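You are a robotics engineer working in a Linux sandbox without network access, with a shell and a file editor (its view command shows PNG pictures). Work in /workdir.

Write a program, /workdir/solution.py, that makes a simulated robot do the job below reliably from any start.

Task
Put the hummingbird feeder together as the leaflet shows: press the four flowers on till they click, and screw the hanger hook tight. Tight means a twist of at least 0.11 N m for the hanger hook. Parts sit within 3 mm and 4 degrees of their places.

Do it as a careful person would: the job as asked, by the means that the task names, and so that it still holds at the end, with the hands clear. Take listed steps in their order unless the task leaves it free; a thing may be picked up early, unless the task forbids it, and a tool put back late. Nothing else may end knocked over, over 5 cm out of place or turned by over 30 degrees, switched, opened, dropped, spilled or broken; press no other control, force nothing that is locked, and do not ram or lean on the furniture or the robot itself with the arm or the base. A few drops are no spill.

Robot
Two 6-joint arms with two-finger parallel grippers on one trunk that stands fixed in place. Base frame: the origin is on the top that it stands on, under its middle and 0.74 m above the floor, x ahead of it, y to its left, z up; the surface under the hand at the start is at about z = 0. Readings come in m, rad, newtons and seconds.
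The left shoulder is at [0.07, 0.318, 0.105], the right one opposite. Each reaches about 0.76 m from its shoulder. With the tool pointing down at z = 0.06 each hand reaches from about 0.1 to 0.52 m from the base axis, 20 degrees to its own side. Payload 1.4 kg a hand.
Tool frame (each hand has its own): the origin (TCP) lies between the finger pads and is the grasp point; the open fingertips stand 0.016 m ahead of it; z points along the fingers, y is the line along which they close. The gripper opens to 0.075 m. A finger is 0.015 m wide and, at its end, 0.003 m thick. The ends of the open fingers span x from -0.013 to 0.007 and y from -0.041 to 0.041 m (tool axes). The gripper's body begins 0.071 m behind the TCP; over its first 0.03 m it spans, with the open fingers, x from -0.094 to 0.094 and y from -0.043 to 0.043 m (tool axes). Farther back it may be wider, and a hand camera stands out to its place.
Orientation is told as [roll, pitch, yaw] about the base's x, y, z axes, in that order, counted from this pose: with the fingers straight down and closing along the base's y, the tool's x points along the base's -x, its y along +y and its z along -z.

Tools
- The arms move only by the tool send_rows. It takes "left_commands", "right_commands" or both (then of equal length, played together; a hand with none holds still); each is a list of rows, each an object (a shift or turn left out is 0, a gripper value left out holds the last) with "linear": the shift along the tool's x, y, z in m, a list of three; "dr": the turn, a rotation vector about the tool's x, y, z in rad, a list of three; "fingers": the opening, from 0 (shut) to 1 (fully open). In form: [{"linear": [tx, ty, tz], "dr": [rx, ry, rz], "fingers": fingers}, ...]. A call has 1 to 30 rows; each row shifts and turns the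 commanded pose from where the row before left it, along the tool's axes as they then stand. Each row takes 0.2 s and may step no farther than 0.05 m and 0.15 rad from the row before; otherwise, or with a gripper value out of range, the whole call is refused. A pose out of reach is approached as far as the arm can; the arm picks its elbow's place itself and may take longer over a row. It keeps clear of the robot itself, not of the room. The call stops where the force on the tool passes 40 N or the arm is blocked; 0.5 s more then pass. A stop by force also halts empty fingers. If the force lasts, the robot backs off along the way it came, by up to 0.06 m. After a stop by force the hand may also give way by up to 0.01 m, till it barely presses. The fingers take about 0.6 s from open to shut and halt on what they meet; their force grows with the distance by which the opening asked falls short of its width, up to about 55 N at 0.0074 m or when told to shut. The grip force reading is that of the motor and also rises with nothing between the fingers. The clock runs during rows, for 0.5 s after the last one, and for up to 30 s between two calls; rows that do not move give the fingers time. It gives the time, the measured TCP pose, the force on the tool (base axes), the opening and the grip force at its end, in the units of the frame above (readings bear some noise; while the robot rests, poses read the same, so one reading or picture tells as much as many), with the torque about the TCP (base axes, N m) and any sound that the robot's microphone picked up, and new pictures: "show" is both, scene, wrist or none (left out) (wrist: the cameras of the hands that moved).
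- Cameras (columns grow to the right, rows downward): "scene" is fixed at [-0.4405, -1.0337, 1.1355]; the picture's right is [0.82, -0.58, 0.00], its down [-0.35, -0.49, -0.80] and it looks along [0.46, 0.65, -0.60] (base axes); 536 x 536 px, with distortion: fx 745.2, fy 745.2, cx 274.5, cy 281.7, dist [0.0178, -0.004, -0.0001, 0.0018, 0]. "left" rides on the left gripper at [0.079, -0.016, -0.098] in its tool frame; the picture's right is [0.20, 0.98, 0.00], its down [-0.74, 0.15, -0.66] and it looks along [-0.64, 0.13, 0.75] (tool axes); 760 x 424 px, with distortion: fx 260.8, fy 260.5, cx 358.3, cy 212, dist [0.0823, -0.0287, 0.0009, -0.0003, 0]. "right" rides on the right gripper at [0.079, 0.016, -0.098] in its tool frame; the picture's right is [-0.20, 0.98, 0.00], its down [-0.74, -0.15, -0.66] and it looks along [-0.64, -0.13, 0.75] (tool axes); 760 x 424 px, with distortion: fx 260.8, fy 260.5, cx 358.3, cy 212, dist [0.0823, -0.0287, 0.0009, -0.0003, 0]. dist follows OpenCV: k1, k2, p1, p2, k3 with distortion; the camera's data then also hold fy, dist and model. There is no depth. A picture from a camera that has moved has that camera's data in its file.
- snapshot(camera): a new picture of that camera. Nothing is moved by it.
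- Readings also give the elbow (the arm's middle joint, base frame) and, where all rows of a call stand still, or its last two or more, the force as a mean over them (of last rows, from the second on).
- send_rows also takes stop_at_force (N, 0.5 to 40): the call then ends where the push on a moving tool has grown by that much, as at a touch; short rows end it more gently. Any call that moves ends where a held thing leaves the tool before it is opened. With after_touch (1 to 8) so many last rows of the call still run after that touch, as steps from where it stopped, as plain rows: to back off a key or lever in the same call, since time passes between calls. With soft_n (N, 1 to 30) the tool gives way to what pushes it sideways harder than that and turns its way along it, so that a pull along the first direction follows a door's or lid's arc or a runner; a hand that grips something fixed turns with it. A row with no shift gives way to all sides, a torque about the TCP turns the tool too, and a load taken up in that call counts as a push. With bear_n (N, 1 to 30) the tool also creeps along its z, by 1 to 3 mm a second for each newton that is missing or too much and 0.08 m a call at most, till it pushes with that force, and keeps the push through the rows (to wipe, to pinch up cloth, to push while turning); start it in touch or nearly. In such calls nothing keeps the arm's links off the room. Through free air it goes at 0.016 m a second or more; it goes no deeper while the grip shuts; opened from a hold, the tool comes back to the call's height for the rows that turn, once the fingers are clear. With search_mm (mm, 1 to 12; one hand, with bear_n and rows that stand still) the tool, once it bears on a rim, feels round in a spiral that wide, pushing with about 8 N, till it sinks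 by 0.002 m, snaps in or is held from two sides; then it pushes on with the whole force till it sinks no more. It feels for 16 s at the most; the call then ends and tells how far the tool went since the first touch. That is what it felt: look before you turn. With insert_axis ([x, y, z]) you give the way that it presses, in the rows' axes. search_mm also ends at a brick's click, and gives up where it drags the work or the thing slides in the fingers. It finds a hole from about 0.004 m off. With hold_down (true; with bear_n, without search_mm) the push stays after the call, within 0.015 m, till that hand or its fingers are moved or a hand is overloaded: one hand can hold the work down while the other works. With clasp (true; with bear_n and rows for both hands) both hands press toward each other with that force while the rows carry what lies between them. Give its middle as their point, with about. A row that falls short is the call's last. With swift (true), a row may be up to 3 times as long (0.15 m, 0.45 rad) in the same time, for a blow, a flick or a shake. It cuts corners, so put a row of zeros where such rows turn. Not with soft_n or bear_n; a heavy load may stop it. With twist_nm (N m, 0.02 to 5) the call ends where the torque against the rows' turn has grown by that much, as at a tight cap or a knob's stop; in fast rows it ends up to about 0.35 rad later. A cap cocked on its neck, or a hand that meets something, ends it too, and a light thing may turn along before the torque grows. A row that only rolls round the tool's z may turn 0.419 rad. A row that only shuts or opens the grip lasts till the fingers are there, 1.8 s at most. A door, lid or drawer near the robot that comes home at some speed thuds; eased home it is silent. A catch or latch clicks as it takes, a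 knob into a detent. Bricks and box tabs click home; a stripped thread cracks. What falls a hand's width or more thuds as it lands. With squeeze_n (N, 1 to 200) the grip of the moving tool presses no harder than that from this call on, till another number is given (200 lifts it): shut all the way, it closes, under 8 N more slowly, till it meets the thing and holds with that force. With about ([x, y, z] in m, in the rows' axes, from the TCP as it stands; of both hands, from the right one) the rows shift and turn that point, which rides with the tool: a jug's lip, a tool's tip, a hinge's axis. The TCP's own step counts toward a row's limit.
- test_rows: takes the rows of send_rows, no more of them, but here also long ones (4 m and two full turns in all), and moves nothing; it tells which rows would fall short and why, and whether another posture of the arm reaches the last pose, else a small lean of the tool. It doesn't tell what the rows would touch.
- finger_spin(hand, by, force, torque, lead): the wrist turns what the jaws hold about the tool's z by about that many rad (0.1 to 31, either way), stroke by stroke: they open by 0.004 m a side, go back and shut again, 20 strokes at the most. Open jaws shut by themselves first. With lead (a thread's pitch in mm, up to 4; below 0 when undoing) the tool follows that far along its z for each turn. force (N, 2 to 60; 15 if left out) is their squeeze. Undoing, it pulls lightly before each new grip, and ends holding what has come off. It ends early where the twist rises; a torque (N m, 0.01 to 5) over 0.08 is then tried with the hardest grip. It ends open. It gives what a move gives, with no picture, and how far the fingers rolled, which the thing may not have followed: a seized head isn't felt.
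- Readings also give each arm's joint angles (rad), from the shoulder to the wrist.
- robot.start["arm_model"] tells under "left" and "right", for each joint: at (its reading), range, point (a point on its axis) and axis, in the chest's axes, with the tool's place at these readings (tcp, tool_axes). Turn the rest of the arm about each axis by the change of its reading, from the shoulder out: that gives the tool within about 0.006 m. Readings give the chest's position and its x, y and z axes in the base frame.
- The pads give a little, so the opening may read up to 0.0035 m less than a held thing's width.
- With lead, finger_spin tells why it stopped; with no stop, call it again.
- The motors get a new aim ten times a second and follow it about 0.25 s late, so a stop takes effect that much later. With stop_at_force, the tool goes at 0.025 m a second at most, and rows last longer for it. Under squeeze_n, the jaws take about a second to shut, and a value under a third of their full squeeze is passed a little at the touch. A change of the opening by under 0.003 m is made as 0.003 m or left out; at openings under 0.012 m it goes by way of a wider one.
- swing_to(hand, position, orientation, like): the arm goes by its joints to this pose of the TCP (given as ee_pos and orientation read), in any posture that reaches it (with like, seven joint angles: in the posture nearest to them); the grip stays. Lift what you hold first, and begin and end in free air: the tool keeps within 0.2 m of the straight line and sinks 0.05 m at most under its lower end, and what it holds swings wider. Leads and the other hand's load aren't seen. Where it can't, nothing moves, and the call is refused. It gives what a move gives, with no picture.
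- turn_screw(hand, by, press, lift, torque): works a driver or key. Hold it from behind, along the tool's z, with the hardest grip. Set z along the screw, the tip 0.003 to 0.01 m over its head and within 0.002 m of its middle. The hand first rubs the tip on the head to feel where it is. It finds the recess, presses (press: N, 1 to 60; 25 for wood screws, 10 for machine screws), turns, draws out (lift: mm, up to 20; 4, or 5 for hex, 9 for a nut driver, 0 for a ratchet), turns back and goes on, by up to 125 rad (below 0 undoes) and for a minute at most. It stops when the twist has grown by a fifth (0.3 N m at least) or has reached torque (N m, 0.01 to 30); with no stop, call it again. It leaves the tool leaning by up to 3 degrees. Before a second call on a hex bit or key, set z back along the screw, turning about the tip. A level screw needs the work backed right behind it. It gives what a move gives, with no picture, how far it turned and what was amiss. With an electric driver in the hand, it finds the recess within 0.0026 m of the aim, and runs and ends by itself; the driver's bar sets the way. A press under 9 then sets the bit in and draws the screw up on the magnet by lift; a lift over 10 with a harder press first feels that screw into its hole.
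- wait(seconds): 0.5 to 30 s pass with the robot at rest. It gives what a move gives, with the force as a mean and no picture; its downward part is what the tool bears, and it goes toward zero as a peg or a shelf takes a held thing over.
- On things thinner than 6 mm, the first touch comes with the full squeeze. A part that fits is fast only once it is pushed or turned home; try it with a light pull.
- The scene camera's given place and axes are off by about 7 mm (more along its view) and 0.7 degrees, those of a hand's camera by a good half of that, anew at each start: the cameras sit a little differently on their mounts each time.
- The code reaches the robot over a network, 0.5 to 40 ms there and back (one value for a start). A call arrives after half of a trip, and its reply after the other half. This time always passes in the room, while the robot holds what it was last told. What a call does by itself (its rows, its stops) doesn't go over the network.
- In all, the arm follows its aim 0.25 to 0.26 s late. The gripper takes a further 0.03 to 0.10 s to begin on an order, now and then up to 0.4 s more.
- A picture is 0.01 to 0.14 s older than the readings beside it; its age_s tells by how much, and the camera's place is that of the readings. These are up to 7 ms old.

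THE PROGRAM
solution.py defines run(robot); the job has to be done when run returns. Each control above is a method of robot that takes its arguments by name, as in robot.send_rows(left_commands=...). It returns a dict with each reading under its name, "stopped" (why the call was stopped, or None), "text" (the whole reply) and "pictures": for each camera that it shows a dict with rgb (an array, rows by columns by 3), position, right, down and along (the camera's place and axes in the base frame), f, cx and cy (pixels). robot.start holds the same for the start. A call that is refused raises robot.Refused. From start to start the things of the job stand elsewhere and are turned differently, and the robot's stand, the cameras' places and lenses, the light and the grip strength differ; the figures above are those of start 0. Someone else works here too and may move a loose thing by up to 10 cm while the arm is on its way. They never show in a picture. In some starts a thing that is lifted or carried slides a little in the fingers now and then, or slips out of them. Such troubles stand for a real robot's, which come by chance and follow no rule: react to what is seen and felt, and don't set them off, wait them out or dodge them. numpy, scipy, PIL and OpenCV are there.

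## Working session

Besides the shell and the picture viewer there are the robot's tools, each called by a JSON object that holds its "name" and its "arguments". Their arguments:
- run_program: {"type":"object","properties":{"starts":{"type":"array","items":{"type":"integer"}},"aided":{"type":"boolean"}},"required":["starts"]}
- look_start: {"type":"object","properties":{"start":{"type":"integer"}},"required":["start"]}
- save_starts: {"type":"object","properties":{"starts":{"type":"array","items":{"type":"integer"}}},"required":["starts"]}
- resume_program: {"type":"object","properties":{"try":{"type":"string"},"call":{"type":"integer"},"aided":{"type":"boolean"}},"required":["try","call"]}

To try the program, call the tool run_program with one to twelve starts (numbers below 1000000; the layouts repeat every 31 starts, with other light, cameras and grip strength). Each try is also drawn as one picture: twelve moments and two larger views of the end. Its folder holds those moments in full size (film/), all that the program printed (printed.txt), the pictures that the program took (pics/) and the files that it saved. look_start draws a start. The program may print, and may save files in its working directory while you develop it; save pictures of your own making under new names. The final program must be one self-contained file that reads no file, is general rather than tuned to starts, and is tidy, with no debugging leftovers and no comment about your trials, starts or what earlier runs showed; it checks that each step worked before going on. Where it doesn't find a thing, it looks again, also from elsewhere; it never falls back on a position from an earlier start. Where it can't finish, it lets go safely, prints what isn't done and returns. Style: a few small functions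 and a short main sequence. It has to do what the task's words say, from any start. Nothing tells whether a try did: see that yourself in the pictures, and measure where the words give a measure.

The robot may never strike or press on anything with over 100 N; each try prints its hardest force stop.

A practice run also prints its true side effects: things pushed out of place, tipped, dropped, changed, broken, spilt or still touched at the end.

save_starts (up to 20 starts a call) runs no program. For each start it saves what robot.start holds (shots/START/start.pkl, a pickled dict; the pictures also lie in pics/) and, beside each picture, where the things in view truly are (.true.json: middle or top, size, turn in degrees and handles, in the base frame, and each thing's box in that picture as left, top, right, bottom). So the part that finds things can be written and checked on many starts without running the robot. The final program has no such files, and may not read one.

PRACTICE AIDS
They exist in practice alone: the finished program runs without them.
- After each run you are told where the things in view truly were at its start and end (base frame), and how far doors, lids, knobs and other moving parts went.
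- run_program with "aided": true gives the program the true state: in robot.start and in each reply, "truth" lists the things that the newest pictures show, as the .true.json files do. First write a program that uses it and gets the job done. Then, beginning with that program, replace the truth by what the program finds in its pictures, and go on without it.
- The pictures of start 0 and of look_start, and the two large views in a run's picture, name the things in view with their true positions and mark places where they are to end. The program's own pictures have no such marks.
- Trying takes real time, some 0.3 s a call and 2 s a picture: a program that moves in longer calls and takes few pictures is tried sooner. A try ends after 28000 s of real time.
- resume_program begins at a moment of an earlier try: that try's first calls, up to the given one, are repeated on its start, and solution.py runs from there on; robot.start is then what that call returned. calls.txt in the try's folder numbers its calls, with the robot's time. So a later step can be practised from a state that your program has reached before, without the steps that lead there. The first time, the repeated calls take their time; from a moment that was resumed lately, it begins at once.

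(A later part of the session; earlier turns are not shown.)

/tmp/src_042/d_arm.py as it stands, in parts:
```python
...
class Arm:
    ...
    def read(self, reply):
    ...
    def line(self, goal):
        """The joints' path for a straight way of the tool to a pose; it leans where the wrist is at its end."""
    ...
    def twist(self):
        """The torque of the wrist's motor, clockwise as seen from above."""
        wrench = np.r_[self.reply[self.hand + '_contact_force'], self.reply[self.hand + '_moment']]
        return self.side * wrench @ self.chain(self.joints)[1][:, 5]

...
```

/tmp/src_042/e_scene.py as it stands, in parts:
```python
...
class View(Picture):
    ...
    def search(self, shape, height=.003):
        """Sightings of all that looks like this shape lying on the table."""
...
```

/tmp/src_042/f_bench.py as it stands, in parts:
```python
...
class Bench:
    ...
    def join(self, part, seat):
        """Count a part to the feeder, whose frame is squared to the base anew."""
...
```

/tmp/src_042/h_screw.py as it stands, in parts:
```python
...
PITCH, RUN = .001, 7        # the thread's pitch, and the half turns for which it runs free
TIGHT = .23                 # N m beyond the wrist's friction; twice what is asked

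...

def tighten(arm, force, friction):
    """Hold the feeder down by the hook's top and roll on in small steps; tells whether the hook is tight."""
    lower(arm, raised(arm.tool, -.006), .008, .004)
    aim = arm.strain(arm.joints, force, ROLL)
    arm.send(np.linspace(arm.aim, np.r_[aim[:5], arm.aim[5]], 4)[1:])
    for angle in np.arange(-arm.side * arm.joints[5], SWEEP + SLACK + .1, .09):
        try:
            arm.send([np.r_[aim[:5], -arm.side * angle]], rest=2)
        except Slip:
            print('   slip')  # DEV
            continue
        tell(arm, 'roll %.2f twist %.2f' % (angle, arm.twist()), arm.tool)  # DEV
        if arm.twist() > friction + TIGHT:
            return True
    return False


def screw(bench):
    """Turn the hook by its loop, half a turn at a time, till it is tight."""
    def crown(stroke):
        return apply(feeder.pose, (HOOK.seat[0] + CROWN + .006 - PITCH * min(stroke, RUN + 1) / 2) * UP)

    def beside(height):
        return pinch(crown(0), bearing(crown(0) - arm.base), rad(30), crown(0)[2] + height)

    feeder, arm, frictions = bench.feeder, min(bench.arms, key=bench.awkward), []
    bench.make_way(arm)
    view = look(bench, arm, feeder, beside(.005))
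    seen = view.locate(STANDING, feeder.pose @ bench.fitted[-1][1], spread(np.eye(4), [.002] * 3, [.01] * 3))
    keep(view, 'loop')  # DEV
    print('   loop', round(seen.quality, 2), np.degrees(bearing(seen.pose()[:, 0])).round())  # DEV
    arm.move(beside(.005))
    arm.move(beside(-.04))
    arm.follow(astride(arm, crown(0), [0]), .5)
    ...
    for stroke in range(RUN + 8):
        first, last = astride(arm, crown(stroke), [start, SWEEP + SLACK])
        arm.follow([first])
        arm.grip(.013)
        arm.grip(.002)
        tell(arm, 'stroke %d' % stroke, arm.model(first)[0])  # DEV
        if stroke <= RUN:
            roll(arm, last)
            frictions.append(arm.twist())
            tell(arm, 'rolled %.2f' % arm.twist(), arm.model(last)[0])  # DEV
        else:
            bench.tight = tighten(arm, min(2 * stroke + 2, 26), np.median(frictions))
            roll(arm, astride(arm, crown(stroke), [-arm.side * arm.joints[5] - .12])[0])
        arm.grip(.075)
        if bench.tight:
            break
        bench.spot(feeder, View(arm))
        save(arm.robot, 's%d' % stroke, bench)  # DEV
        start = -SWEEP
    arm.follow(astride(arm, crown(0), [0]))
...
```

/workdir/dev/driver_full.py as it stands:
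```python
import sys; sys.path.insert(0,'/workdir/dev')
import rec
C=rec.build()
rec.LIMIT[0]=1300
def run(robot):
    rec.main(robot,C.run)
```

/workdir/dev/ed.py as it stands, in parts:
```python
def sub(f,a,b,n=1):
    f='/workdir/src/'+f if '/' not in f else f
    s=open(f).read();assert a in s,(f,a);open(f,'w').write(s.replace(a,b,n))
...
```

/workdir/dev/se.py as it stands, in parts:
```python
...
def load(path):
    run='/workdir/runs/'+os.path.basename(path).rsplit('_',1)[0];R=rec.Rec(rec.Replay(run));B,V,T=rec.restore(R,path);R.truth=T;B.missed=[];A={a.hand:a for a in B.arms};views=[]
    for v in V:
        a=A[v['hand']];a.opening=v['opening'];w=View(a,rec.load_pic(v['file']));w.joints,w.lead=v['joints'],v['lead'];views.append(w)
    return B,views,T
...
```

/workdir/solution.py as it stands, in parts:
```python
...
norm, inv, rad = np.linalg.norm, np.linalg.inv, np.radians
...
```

```bash
cd /workdir && for d in runs/041_start{186,200,201,190,203}; do python - $d <<'P'
import re,sys,numpy as np
T=open(sys.argv[1]+'/log.txt').read()
print(sys.argv[1][-3:]);row=[]
for l in T.split('\n'):
    m=re.search(r'(rolled|roll -?[\d.]+ twist|stroke) (-?[\d.]+).*?f\[([^\]]*)\].*\| z (\d+) t(\d+) yaw (-?\d+) rel (\d+)',l)
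    if m:
        if m[1]=='stroke':
            if row: print('   ',' '.join(row))
            row=[f'S{m[2]} z{m[4]} rel{m[7]}:']
        else: row.append(f'{m[2]}/{m[7]}'+(f'/f{m[3].split()[2]}' if len(row)%6==1 else ''))
print('   ',' '.join(row))
P
done
```

```text
186
    S0 z94 rel163: 0.02/104/f4
    S1 z94 rel107: -0.20/287/f1
    S2 z93 rel289: -0.10/110/f3
    S3 z93 rel110: -0.11/290/f2
    S4 z92 rel293: 0.11/114/f-1
    S5 z92 rel114: -0.19/296/f4
    S6 z92 rel299: 0.09/118/f2
    S7 z91 rel119: -0.11/296/f1
    S8 z90 rel301: 0.05/301/f19 0.01/296 0.04/291 0.05/286 0.07/281 0.07/276 0.05/271/f18 0.05/266 0.02/261 0.05/255 0.06/250 0.05/245 0.05/240/f18 0.12/235 0.07/230 0.11/225 0.06/220 0.17/215
200
    S0 z94 rel276: 0.37/224/f-5
    S1 z94 rel225: 0.02/59/f-2
    S2 z93 rel63: -0.13/255/f1
    S3 z93 rel256: 0.15/76/f2
    S4 z92 rel78: -0.15/260/f1
    S5 z92 rel262: -0.04/87/f0
    S6 z91 rel90: -0.10/269/f3
    S7 z91 rel270: 0.00/95/f1
    S8 z90 rel95: 0.03/95/f18 0.10/91 0.11/86 0.09/81 0.05/76 0.06/70 0.01/65/f18 0.05/60 -0.02/55 0.06/50 0.04/45 0.08/40 0.03/35/f18 0.03/29 0.01/24 0.09/19 0.07/14 0.10/9 0.08/4/f19 0.04/359 0.04/354 0.12/348 0.11/343 0.06/338 0.07/333/f19 0.06/328 -0.01/323 0.03/318 0.16/313 0.27/309
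201
    S0 z94 rel108: 0.07/47/f3
    S1 z94 rel55: 0.24/233/f-2
    S2 z93 rel235: 0.19/54/f-5
    S3 z93 rel55: 0.36/236/f-5
    S4 z92 rel237: 0.34/59/f0
    S5 z92 rel59: -0.10/237/f2
    S6 z92 rel240: 0.21/68/f-2
    S7 z91 rel72: 0.37/250/f-4
    S8 z90 rel252: 0.03/252/f20 0.05/248 0.10/242 0.15/237 0.07/232 0.05/227 0.10/222/f19 0.05/217 0.07/212 0.18/207 0.06/201 0.07/196 0.09/191/f19 0.12/186 0.08/181 0.05/176 0.09/171 0.13/165 0.13/160/f18 0.09/155 0.12/150 0.15/145 0.04/140 0.15/135 0.17/130/f18 0.17/125 0.25/122 0.19/121 0.19/121 0.20/118 0.23/115/f19 0.27/110 0.38/105 0.40/101 0.50/97
190
    S0 z94 rel61: 0.08/8/f4
    S1 z94 rel8: 0.26/202/f-5
    S2 z93 rel205: 0.20/31/f-1
    S3 z93 rel33: 0.15/210/f1
    S4 z92 rel211: 0.10/38/f-4
    S5 z92 rel42: -0.02/220/f-3
    S6 z92 rel223: 0.25/56/f-3
    S7 z91 rel63: 0.16/243/f-4
    S8 z91 rel246: 0.02/246/f18 0.16/242 0.07/237 0.10/231 0.11/226 0.08/221 0.08/216/f18 0.11/211 0.04/206 0.14/201 0.09/196 0.14/191 0.12/185/f18 0.12/180 0.04/175 0.08/170 0.14/165 0.05/160 0.09/154/f18 0.07/150 0.16/144 0.10/139 0.07/134 0.10/129 0.07/124/f18 0.12/118 0.20/113 0.21/108 0.18/103 0.13/99 0.22/96/f17 0.26/96 0.21/94 0.19/90 0.24/87 0.32/84 0.34/82/f18 0.42/79
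203
    S0 z94 rel124: 0.10/56/f2
    S1 z94 rel61: 0.07/242/f3
    S2 z93 rel244: 0.17/65/f-4
    S3 z93 rel66: 0.31/252/f-1
    S4 z92 rel253: 0.29/83/f-4
    S5 z92 rel85: -0.01/287/f0
    S6 z91 rel292: 0.27/122/f-3
    S7 z91 rel127: 0.30/311/f-4
    S8 z90 rel314: -0.07/314/f18 0.01/309 0.05/304 -0.02/299 0.05/293 0.07/288 0.10/283/f18 0.14/278 0.17/273 0.03/268 0.06/263 0.12/257 0.11/253/f19 0.05/248 0.21/242 0.06/238 0.03/232 0.07/227 0.10/222/f16 0.12/217 0.15/212 0.08/207 0.15/201 0.12/196 0.26/191/f16 0.16/186 0.15/181 0.20/176 0.20/171 0.20/166 0.27/161/f17 0.28/158 0.26/159 0.17/158 0.35/154 0.20/151 0.19/148/f19 0.27/146 0.12/134 0.29/133
    S9 z90 rel133: -0.06/133/f18 0.08/133 0.05/133 0.10/133 0.25/133 0.44/131 0.54/127/f20
```

View /workdir/runs/043_start117/pics/000_scene.png

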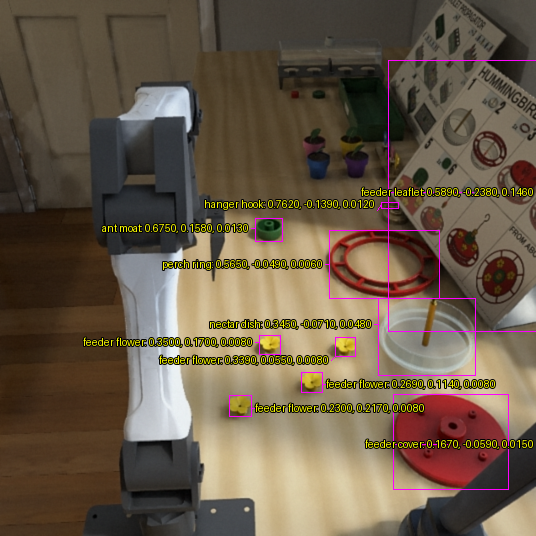

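```bash
cd /workdir && cat > dev/tw.py <<'P'
import re,sys,glob,numpy as np,os
for d in [d for a in sys.argv[1:] for d in sorted(glob.glob(f'/workdir/runs/{a}_start*'))]:
    if not os.path.exists(d+'/log.txt'): continue
    T=open(d+'/log.txt').read();S=[];fr=[];tot=0;last=None
    for l in T.split('\n'):
        m=re.search(r'(rolled|roll -?[\d.]+ twist|stroke) (-?[\d.]+).*?f\[([^\]]*)\].*\| z (\d+) t(\d+) yaw (-?\d+) rel (\d+)',l)
        if not m: continue
        rel=int(m[7])
        if last is not None: tot+=(last-rel+60)%360-60
        last=rel
        if m[1]=='rolled': fr.append(float(m[2]))
        elif m[1]=='stroke': S.append([])
        else: S[-1].append(float(m[2]))
    S=[s for s in S if s]
    if not S: continue
    base=np.median(S[0][1:11]);A=sum(S,[])
    print(os.path.basename(d),'free %.2f'%np.median(fr),'base %.2f'%base,'sd %.2f'%np.std(S[0][1:11]),'rise %.2f'%(max(A)-base),'steps',[len(s) for s in S],'turn',tot,'last',A[-6:],'crack' in T)
P
python dev/tw.py 034 035 036 037 038 039 041
```

```text
035_start107 free 0.14 base 0.10 sd 0.05 rise 0.34 steps [34] turn 1434 last [0.22, 0.21, 0.08, 0.31, 0.29, 0.44] False
035_start74 free 0.07 base 0.07 sd 0.06 rise 0.24 steps [21] turn 1388 last [0.15, 0.17, 0.18, 0.19, 0.29, 0.31] False
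035_start78 free 0.03 base -0.01 sd 0.07 rise 0.32 steps [22] turn 1391 last [0.13, 0.14, 0.19, 0.23, 0.18, 0.31] False
035_start79 free 0.05 base 0.07 sd 0.05 rise 0.24 steps [25] turn 1411 last [0.17, 0.21, 0.28, 0.24, 0.19, 0.31] False
035_start81 free 0.12 base 0.18 sd 0.02 rise 0.17 steps [32] turn 1437 last [0.22, 0.17, 0.24, 0.26, 0.32, 0.36] False
035_start84 free 0.15 base 0.08 sd 0.06 rise 0.34 steps [38] turn 1439 last [0.18, 0.22, 0.21, 0.31, 0.35, 0.42] False
035_start87 free 0.11 base 0.24 sd 0.10 rise 0.10 steps [7] turn 1431 last [0.19, 0.06, 0.14, 0.29, 0.3, 0.34] False
035_start90 free -0.04 base 0.07 sd 0.02 rise 0.15 steps [26] turn 1401 last [0.07, 0.06, 0.15, 0.1, 0.12, 0.22] False
035_start92 free 0.08 base 0.00 sd 0.04 rise 0.32 steps [24] turn 1412 last [0.13, 0.16, 0.16, 0.19, 0.2, 0.32] False
035_start97 free 0.03 base 0.11 sd 0.02 rise 0.21 steps [28] turn 1415 last [0.18, 0.19, 0.25, 0.24, 0.24, 0.32] False
037_start100 free 0.23 base 0.04 sd 0.03 rise 0.45 steps [29] turn 1432 last [0.18, 0.28, 0.26, 0.37, 0.42, 0.49] False
037_start105 free 0.15 base 0.08 sd 0.05 rise 0.32 steps [29] turn 1420 last [0.25, 0.24, 0.25, 0.32, 0.29, 0.4] False
037_start108 free 0.18 base 0.15 sd 0.04 rise 0.31 steps [39] turn 1439 last [0.29, 0.27, 0.34, 0.38, 0.36, 0.46] False
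037_start110 free 0.10 base 0.07 sd 0.07 rise 0.27 steps [33] turn 1443 last [0.21, 0.22, 0.28, 0.25, 0.32, 0.35] False
037_start113 free 0.10 base 0.10 sd 0.03 rise 0.29 steps [29] turn 1423 last [0.15, 0.15, 0.26, 0.32, 0.31, 0.38] False
037_start116 free 0.12 base 0.18 sd 0.03 rise 0.26 steps [34] turn 1431 last [0.18, 0.15, 0.15, 0.12, 0.3, 0.44] False
037_start121 free 0.06 base 0.11 sd 0.05 rise 0.20 steps [30] turn 1430 last [0.15, 0.18, 0.23, 0.26, 0.21, 0.31] False
037_start122 free 0.02 base 0.06 sd 0.01 rise 0.20 steps [25] turn 1429 last [0.08, 0.16, 0.14, 0.25, 0.18, 0.26] False
037_start93 free 0.16 base 0.07 sd 0.04 rise 0.33 steps [40, 28] turn 1452 last [0.2, 0.32, 0.15, 0.32, 0.16, 0.4] False
037_start99 free 0.04 base 0.13 sd 0.04 rise 0.17 steps [28] turn 1404 last [0.24, 0.15, 0.18, 0.16, 0.21, 0.3] False
038_start125 free -0.06 base 0.03 sd 0.05 rise 0.18 steps [19] turn 1396 last [0.06, 0.14, 0.07, 0.1, 0.09, 0.21] False
038_start127 free 0.11 base 0.03 sd 0.06 rise 0.33 steps [38] turn 1427 last [0.23, 0.33, 0.29, 0.29, 0.34, 0.36] False
038_start129 free 0.14 base 0.04 sd 0.03 rise 0.39 steps [34] turn 1426 last [0.17, 0.25, 0.31, 0.26, 0.32, 0.43] False
038_start132 free 0.08 base 0.08 sd 0.03 rise 0.34 steps [29] turn 1419 last [0.17, 0.17, 0.2, 0.3, 0.28, 0.43] False
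038_start133 free 0.24 base 0.04 sd 0.05 rise 0.48 steps [33] turn 1433 last [0.34, 0.39, 0.2, 0.41, 0.43, 0.52] False
038_start134 free 0.10 base 0.12 sd 0.04 rise 0.21 steps [26] turn 1420 last [0.25, 0.14, 0.13, 0.16, 0.25, 0.33] False
038_start135 free 0.12 base 0.10 sd 0.05 rise 0.28 steps [30] turn 1419 last [0.22, 0.23, 0.22, 0.26, 0.29, 0.37] False
038_start137 free 0.17 base 0.15 sd 0.04 rise 0.29 steps [32] turn 1432 last [0.24, 0.27, 0.35, 0.35, 0.39, 0.44] False
038_start142 free 0.17 base 0.12 sd 0.07 rise 0.29 steps [39, 6] turn 1430 last [0.06, 0.33, 0.33, 0.15, 0.39, 0.41] False
038_start145 free 0.08 base 0.15 sd 0.04 rise 0.29 steps [38] turn 1438 last [0.23, 0.22, 0.31, 0.22, 0.27, 0.44] False
038_start151 free 0.09 base 0.12 sd 0.04 rise 0.21 steps [28] turn 1427 last [0.22, 0.22, 0.25, 0.3, 0.18, 0.33] False
039_start157 free 0.14 base 0.08 sd 0.03 rise 0.28 steps [40, 5] turn 1450 last [0.35, -0.06, 0.2, 0.19, 0.22, 0.36] False
039_start166 free 0.15 base 0.10 sd 0.02 rise 0.40 steps [35] turn 1432 last [0.21, 0.21, 0.33, 0.37, 0.36, 0.49] False
039_start171 free 0.18 base 0.15 sd 0.04 rise 0.33 steps [34] turn 1436 last [0.24, 0.27, 0.26, 0.37, 0.38, 0.48] False
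039_start173 free -0.07 base 0.07 sd 0.03 rise 0.10 steps [15] turn 1306 last [0.09, 0.14, 0.06, 0.05, 0.05, 0.16] False
039_start174 free 0.15 base 0.20 sd 0.02 rise 0.28 steps [32] turn 1443 last [0.17, 0.34, 0.22, 0.16, 0.2, 0.48] False
039_start177 free 0.13 base 0.08 sd 0.05 rise 0.34 steps [40, 9] turn 1470 last [0.19, 0.16, 0.26, 0.22, 0.28, 0.42] False
039_start178 free -0.01 base 0.31 sd 0.00 rise 0.00 steps [2] turn 1310 last [0.05, 0.31] False
039_start180 free 0.07 base 0.06 sd 0.06 rise 0.29 steps [31] turn 1416 last [0.18, 0.21, 0.13, 0.22, 0.11, 0.34] False
039_start181 free 0.14 base 0.16 sd 0.05 rise 0.29 steps [30] turn 1454 last [0.16, 0.19, 0.24, 0.22, 0.33, 0.45] False
039_start185 free 0.11 base 0.08 sd 0.04 rise 0.28 steps [32] turn 1426 last [0.16, 0.21, 0.27, 0.29, 0.23, 0.36] False
041_start186 free -0.11 base 0.05 sd 0.02 rise 0.12 steps [18] turn 1388 last [0.05, 0.12, 0.07, 0.11, 0.06, 0.17] False
041_start187 free 0.17 base 0.15 sd 0.03 rise 0.42 steps [38] turn 1454 last [0.23, 0.13, 0.17, 0.17, 0.27, 0.57] False
041_start190 free 0.15 base 0.10 sd 0.03 rise 0.32 steps [38] turn 1422 last [0.21, 0.19, 0.24, 0.32, 0.34, 0.42] False
041_start192 free 0.15 base 0.07 sd 0.05 rise 0.32 steps [30] turn 1424 last [0.23, 0.24, 0.32, 0.28, 0.37, 0.39] False
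041_start200 free -0.02 base 0.06 sd 0.04 rise 0.22 steps [30] turn 1407 last [0.07, 0.06, -0.01, 0.03, 0.16, 0.27] False
041_start201 free 0.22 base 0.07 sd 0.04 rise 0.43 steps [35] turn 1451 last [0.2, 0.23, 0.27, 0.38, 0.4, 0.5] False
041_start203 free 0.22 base 0.06 sd 0.05 rise 0.49 steps [40, 7] turn 1437 last [0.08, 0.05, 0.1, 0.25, 0.44, 0.54] False
041_start206 free 0.13 base 0.07 sd 0.03 rise 0.38 steps [37] turn 1456 last [0.36, 0.17, 0.29, 0.23, 0.26, 0.45] False
041_start214 free 0.11 base 0.08 sd 0.04 rise 0.28 steps [32] turn 1421 last [0.11, 0.13, 0.16, 0.23, 0.31, 0.36] False
041_start215 free 0.14 base 0.07 sd 0.03 rise 0.45 steps [40, 9] turn 1434 last [0.13, 0.24, 0.32, 0.25, 0.3, 0.52] False
```

```bash
cd /workdir && cat > dev/tw2.py <<'P'
import re,sys,glob,numpy as np,os,cv2
def seq(d):
    T=open(d+'/log.txt').read();S=[];tot=0;last=None
    for l in T.split('\n'):
        m=re.search(r'(rolled|roll (-?[\d.]+) twist|stroke) (-?[\d.]+).*?f\[([^\]]*)\].*\| z (\d+) t(\d+) yaw (-?\d+) rel (\d+)',l)
        if not m: continue
        rel=int(m[8])
        if last is not None: tot+=(last-rel+60)%360-60
        last=rel
        if m[1]=='stroke': S.append([])
        elif m[1]!='rolled': S[-1].append((float(m[3]),tot,float(m[2]),float(m[4].split()[2]),int(m[6])))
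    return [np.array(s) for s in S if s]
if __name__=='__main__':
    D=[d for a in sys.argv[1:] for d in sorted(glob.glob(f'/workdir/runs/{a}_start*')) if os.path.exists(d+'/log.txt') and seq(d)]
    ims=[]
    for d in D:
        S=seq(d);A=np.concatenate(S);im=np.full((130,260,3),255,np.uint8);n=max(len(A),52)
        Y=lambda v:int(110-v*170)
        for v in (0,.1,.2,.3,.4,.5): cv2.line(im,(0,Y(v)),(260,Y(v)),(215,215,215) if v else (120,120,120))
        cv2.polylines(im,[np.int32([(5+k*250/n,Y(a[0])) for k,a in enumerate(A)])],False,(0,0,220),1,16)
        cv2.polylines(im,[np.int32([(5+k*250/n,Y((a[1]-1250)/500)) for k,a in enumerate(A)])],False,(220,0,0),1,16)
        for k in np.cumsum([len(s) for s in S])[:-1]: cv2.line(im,(int(3+k*250/n),0),(int(3+k*250/n),130),(0,160,0))
        cv2.putText(im,os.path.basename(d),(3,12),0,.4,(0,0,0));cv2.rectangle(im,(0,0),(259,129),(0,0,0));ims.append(im)
    while len(ims)%6: ims.append(0*ims[0])
    cv2.imwrite('/tmp/m.png',np.vstack([np.hstack(ims[i:i+6]) for i in range(0,len(ims),6)]))
P
python dev/tw2.py 037 038 039 041; grep -n "stroke\|rolled\|roll " runs/039_start178/log.txt | sed -E 's/ +/ /g' | cut -c1-140;  grep -n "stroke\|rolled" runs/039_start173/log.txt | sed -E 's/ +/ /g' | cut -c1-140 | head -8
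```

```text
254: [514 744s] stroke 0 e[-0.1 -2.4 0.5] 0.3d f[-2 1 2] w2.8 | z 94 t0 yaw -52 rel 46 dish [0.374, 0.204] t0
255: [515 748s] rolled -0.05 e[ 1.4 -0. -0. ] 0.6d f[ 4 -3 0] w2.1 | z 94 t0 yaw -109 rel 349 dish [0.374, 0.204] t0
258: [522 763s] stroke 1 e[ 0.4 -1.7 2.3] 0.5d f[-5 2 -2] w2.4 | z 94 t0 yaw -109 rel 349 dish [0.374, 0.204] t0
259: [524 772s] rolled 0.13 e[1.7 1. 0.4] 0.7d f[ 0 -1 2] w2.4 | z 93 t0 yaw 72 rel 171 dish [0.375, 0.204] t0
262: [531 787s] stroke 2 e[ 1.7 -1.2 1.4] 0.4d f[-5 2 -3] w2.8 | z 93 t0 yaw 72 rel 171 dish [0.375, 0.204] t0
263: [533 796s] rolled -0.13 e[ 1.1 2. -0.6] 0.5d f[ 6 -3 3] w2.1 | z 93 t0 yaw -109 rel 351 dish [0.374, 0.203] t0
266: [540 811s] stroke 3 e[-0.9 -0.2 0.5] 0.2d f[ 0 2 -1] w2.8 | z 93 t0 yaw -109 rel 351 dish [0.374, 0.203] t0
267: [542 821s] rolled 0.04 e[ 0.6 0.5 -0.2] 0.4d f[ 2 -1 3] w2.1 | z 92 t0 yaw 71 rel 170 dish [0.375, 0.203] t0
270: [549 836s] stroke 4 e[ 0.4 -0.6 1.7] 0.2d f[-6 2 -4] w1.8 | z 92 t0 yaw 71 rel 170 dish [0.375, 0.203] t0
271: [551 845s] rolled -0.05 e[0.1 0.9 1.2] 0.4d f[ 3 -1 3] w1.8 | z 92 t0 yaw -110 rel 350 dish [0.375, 0.203] t0
274: [558 860s] stroke 5 e[-0.8 -0.1 0.5] 0.3d f[5 0 2] w1.8 | z 92 t0 yaw -108 rel 352 dish [0.375, 0.203] t0
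275: [560 869s] rolled 0.09 e[-0.3 -0.2 1. ] 0.4d f[0 0 1] w1.8 | z 91 t0 yaw 70 rel 170 dish [0.376, 0.203] t0
278: [567 884s] stroke 6 e[-0.7 -1.5 0.7] 0.1d f[0 1 1] w2.8 | z 91 t0 yaw 70 rel 170 dish [0.376, 0.203] t0
279: [569 894s] rolled 0.08 e[ 4.6 -0.3 0.3] 1.1d f[ 3 -1 2] w2.1 | z 91 t0 yaw -109 rel 354 dish [0.377, 0.199] t0
282: [576 908s] stroke 7 e[0.3 1.2 3.1] 0.2d f[-7 3 -4] w2.4 | z 91 t0 yaw -109 rel 354 dish [0.377, 0.199] t0
283: [578 918s] rolled -0.19 e[-0.9 -0.5 1.4] 0.2d f[ 6 -2 2] w2.4 | z 90 t0 yaw 69 rel 178 dish [0.379, 0.203] t0
286: [585 933s] stroke 8 e[-1.2 -3.5 1.9] 0.4d f[ 4 -2 3] w2.4 | z 90 t0 yaw 71 rel 180 dish [0.379, 0.203] t0
291: [591 940s] roll -1.57 twist 0.05 e[0. 0. 0.] 0.0d f[ 1 1 20] w2.4 | z 90 t0 yaw 71 rel 180 dish [0.379, 0.203] t0
292: [592 942s] roll -1.48 twist 0.31 e[0. 0. 0.] 0.0d f[ 2 0 22] w2.1 | z 90 t0 yaw 67 rel 176 dish [0.379, 0.203] t0
266: [521 707s] stroke 0 e[1. 1.2 0.8] 0.4d f[-1 1 2] w3.0 | z 94 t0 yaw 154 rel 266 dish [0.342, -0.221] t0
267: [522 711s] rolled 0.02 e[ 0.4 1.1 -0. ] 0.5d f[3 0 2] w2.0 | z 94 t0 yaw 93 rel 207 dish [0.342, -0.222] t0
270: [529 725s] stroke 1 e[0.7 1.9 0.4] 0.3d f[0 0 1] w1.4 | z 94 t0 yaw 96 rel 209 dish [0.342, -0.222] t0
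271: [531 735s] rolled -0.10 e[-3.9 -3.9 -0.8] 1.5d f[4 1 2] w1.6 | z 93 t0 yaw -87 rel 32 dish [0.337, -0.219] t0
274: [538 749s] stroke 2 e[ 2.1 -0.5 -1.9] 0.1d f[3 0 2] w3.0 | z 93 t0 yaw -83 rel 35 dish [0.339, -0.22] t0
275: [540 759s] rolled -0.05 e[-5.6 -1.1 -2.1] 1.7d f[2 0 1] w2.2 | z 93 t0 yaw 95 rel 222 dish [0.333, -0.215] t0
278: [547 773s] stroke 3 e[ 0.4 -1. -2.3] 0.6d f[4 0 2] w2.8 | z 93 t0 yaw 96 rel 222 dish [0.333, -0.215] t0
279: [549 783s] rolled -0.07 e[ 0.7 0.7 -1. ] 0.3d f[3 1 1] w2.2 | z 92 t0 yaw -82 rel 56 dish [0.333, -0.205] t0
```

View /tmp/m.png

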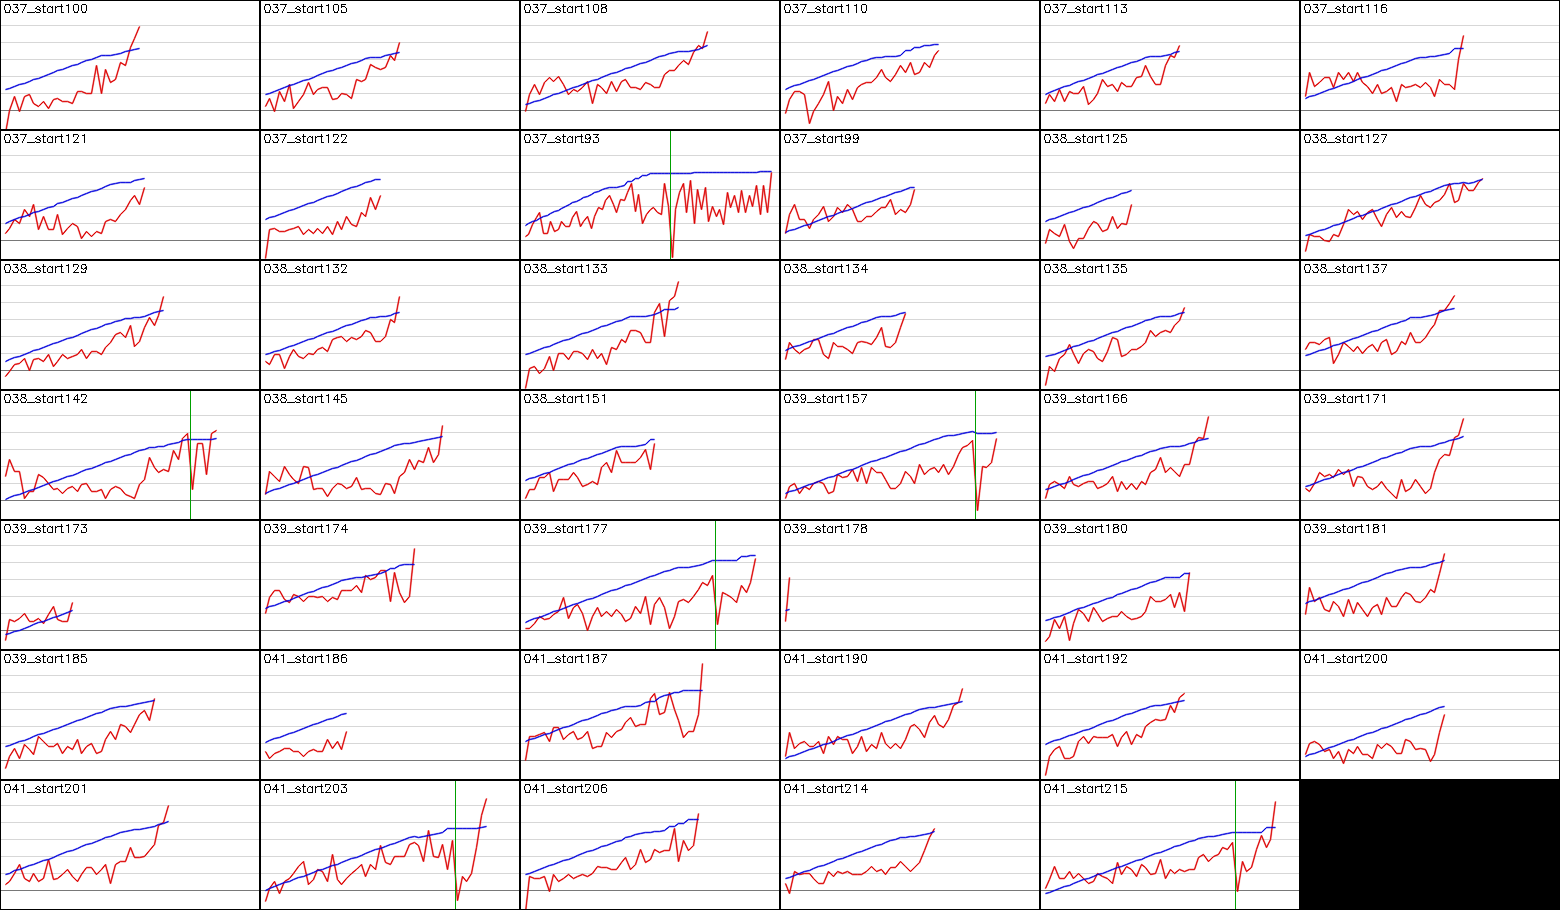

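```bash
cd /workdir && python - <<'P'
import sys;sys.path.insert(0,'dev')
from ed import sub
f='src/h_screw.py'
sub(f,"TIGHT = .23                 # N m beyond the wrist's friction; twice what is asked","TIGHT = .25                 # N m beyond the wrist's friction; over twice what is asked")
sub(f,'''def tighten(arm, force, friction):
    """Hold the feeder down by the hook's top and roll on in small steps; tells whether the hook is tight."""
''','''def tighten(arm, force, twists):
    """Hold the feeder down by the hook's top and roll on in small steps; tells whether the hook is tight.

    The readings gather in twists. The first ones tell the wrist's friction; as they scatter, the two highest count.
    """
''')
sub(f,'''        if arm.twist() > friction + TIGHT:
''','''        twists.append(arm.twist())
        if sum(sorted(twists)[-2:]) / 2 > np.clip(np.median(twists[:10]), .1, .2) + TIGHT:
''')
sub(f,"feeder, arm, frictions = bench.feeder","feeder, arm, twists = bench.feeder")
sub(f,"            frictions.append(arm.twist())\n","")
sub(f,"min(2 * stroke + 2, 26), np.median(frictions))","min(2 * stroke + 2, 26), twists)")
P
cat > /tmp/a.py <<'P'
import sys,glob,os;sys.path.insert(0,'/workdir/dev')
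import numpy as np
from tw2 import seq
for a in ('035','037','038','039','041'):
  for d in sorted(glob.glob(f'/workdir/runs/{a}_start*')):
    if not os.path.exists(d+'/log.txt') or not seq(d): continue
    A=np.concatenate(seq(d));t=list(A[:,0]);m=[sum(sorted(t[:k+1])[-2:])/2-np.clip(np.median(t[:k+1][:10]),.1,.2) for k in range(len(t))]
    k=next((k for k,x in enumerate(m) if x>.25),None)
    pre=[x for x,a in zip(m,A) if a[1]<1385]
    print(os.path.basename(d)[:3]+d.split('start')[1], 'fires at',None if k is None else (k+1,int(A[k,1])),'of',(len(t),int(A[-1,1])),'most before 1385: %.2f'%max(pre or [0]))
P
python /tmp/a.py | column -c 200
```

```text
bash: column: command not found
Exception ignored on flushing sys.stdout:
BrokenPipeError: [Errno 32] Broken pipe
```

```bash
cd /workdir && python /tmp/a.py | sed 's/most before 1385: //; s/fires at //' | paste - - -
```

```text
035107 (34, 1434) of (34, 1434) 0.07	03574 None of (21, 1388) 0.10	03578 None of (22, 1391) 0.04
03579 None of (25, 1411) 0.04	03581 None of (32, 1437) 0.04	03584 (38, 1439) of (38, 1439) 0.11
03587 None of (7, 1431) 0.00	03590 None of (26, 1401) 0.02	03592 None of (24, 1412) 0.02
03597 None of (28, 1415) 0.03	037100 (28, 1429) of (29, 1432) -0.02	037105 (29, 1420) of (29, 1420) 0.05
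037108 (39, 1439) of (39, 1439) 0.05	037110 None of (33, 1443) 0.05	037113 None of (29, 1423) 0.07
037116 None of (34, 1431) 0.05	037121 None of (30, 1430) 0.09	037122 None of (25, 1429) -0.02
03793 (68, 1452) of (68, 1452) 0.07	03799 None of (28, 1404) 0.10	038125 None of (19, 1396) 0.02
038127 None of (38, 1427) 0.12	038129 (34, 1426) of (34, 1426) 0.02	038132 (29, 1419) of (29, 1419) 0.10
038133 (29, 1418) of (33, 1433) 0.01	038134 None of (26, 1420) 0.06	038135 None of (30, 1419) 0.08
038137 (32, 1432) of (32, 1432) 0.03	038142 (44, 1428) of (45, 1430) 0.07	038145 None of (38, 1438) 0.06
038151 None of (28, 1427) 0.05	039157 (45, 1450) of (45, 1450) 0.09	039166 (34, 1428) of (35, 1432) 0.04
039171 (34, 1436) of (34, 1436) 0.05	039173 None of (15, 1306) 0.05	039174 None of (32, 1443) 0.05
039177 (49, 1470) of (49, 1470) 0.07	039178 None of (2, 1310) 0.00	039180 None of (31, 1416) 0.02
039181 None of (30, 1454) 0.08	039185 None of (32, 1426) 0.03	041186 None of (18, 1388) 0.01
041187 (38, 1454) of (38, 1454) 0.05	041190 (38, 1422) of (38, 1422) 0.06	041192 (30, 1424) of (30, 1424) 0.06
041200 None of (30, 1407) 0.01	041201 (34, 1447) of (35, 1451) 0.06	041203 (46, 1433) of (47, 1437) 0.13
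041206 (37, 1456) of (37, 1456) 0.04	041214 None of (32, 1421) 0.02	041215 (49, 1434) of (49, 1434) 0.07
```

```bash
cd /workdir && cat > dev/en.py <<'P'
"""end state from the logged truth"""
import sys,glob,pickle,os,numpy as np
for d in [d for a in sys.argv[1:] for d in sorted(glob.glob(f'/workdir/runs/{a}_start*'))]:
    if not os.path.exists(d+'/log.pkl') or 'put together' not in open(d+'/log.txt').read(): continue
    s,L=pickle.load(open(d+'/log.pkl','rb'))
    snaps=sum('snap' in r.get('text','') for n,k,r in L if n!='snapshot');F=max(np.linalg.norm(r[h+'_contact_force']) for n,k,r in L for h in('left','right') if h+'_contact_force' in r)
    T=[r['truth'] for n,k,r in L if r.get('truth') and any(t['name']=='nectar dish' for t in r['truth'])][-1];D=[t for t in T if t['name']=='nectar dish'][0]
    P=[t for t in T if t['name'] in('perch ring','feeder cover','ant moat','hanger hook','feeder flower')]
    off=[abs(np.hypot(*(np.array(t['centre'])-D['centre'])[:2])-.0476*(t['name']=='feeder flower')) for t in P]
    odd={l for n,k,r in L if n!='snapshot' and n!='test_rows' for l in r['text'].split('\n') if any(w in l for w in('crack','thud','leant','knock'))}
    print(os.path.basename(d),len(P),'tilt',max(t['tilt'] for t in P+[D]),'off %.1f'%(1000*max(off)),'snaps',snaps,'F %.0f'%F,*[o[:60] for o in odd][:3])
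P
python dev/en.py 039 041; cp dev/driver_full.py solution.py
```

```text
039_start157 8 tilt 0 off 1.2 snaps 4 F 23
039_start166 8 tilt 0 off 1.0 snaps 4 F 25
039_start171 8 tilt 0 off 1.0 snaps 4 F 22
039_start173 8 tilt 0 off 1.0 snaps 4 F 23
039_start174 8 tilt 0 off 1.4 snaps 4 F 26 the left upper arm leant on something, up to 5 N
039_start177 8 tilt 0 off 1.0 snaps 4 F 23
039_start178 8 tilt 0 off 1.0 snaps 4 F 22 the left forearm leant on something, up to 12 N
039_start180 8 tilt 0 off 1.0 snaps 4 F 22
039_start181 8 tilt 0 off 2.2 snaps 4 F 24
039_start185 8 tilt 0 off 1.0 snaps 4 F 22
041_start186 8 tilt 0 off 1.1 snaps 4 F 22
041_start187 8 tilt 0 off 1.4 snaps 4 F 22
041_start190 8 tilt 0 off 1.1 snaps 4 F 22
041_start192 8 tilt 0 off 1.0 snaps 4 F 21
041_start200 8 tilt 0 off 1.6 snaps 4 F 22 the left forearm leant on something, up to 6 N the left forearm leant on something, up to 7 N
041_start201 8 tilt 0 off 1.0 snaps 4 F 27
041_start203 8 tilt 0 off 1.2 snaps 4 F 22 the right forearm leant on something, up to 10 N
041_start206 8 tilt 0 off 1.6 snaps 4 F 22
041_start214 8 tilt 0 off 1.0 snaps 4 F 23
041_start215 8 tilt 0 off 1.2 snaps 4 F 24
```

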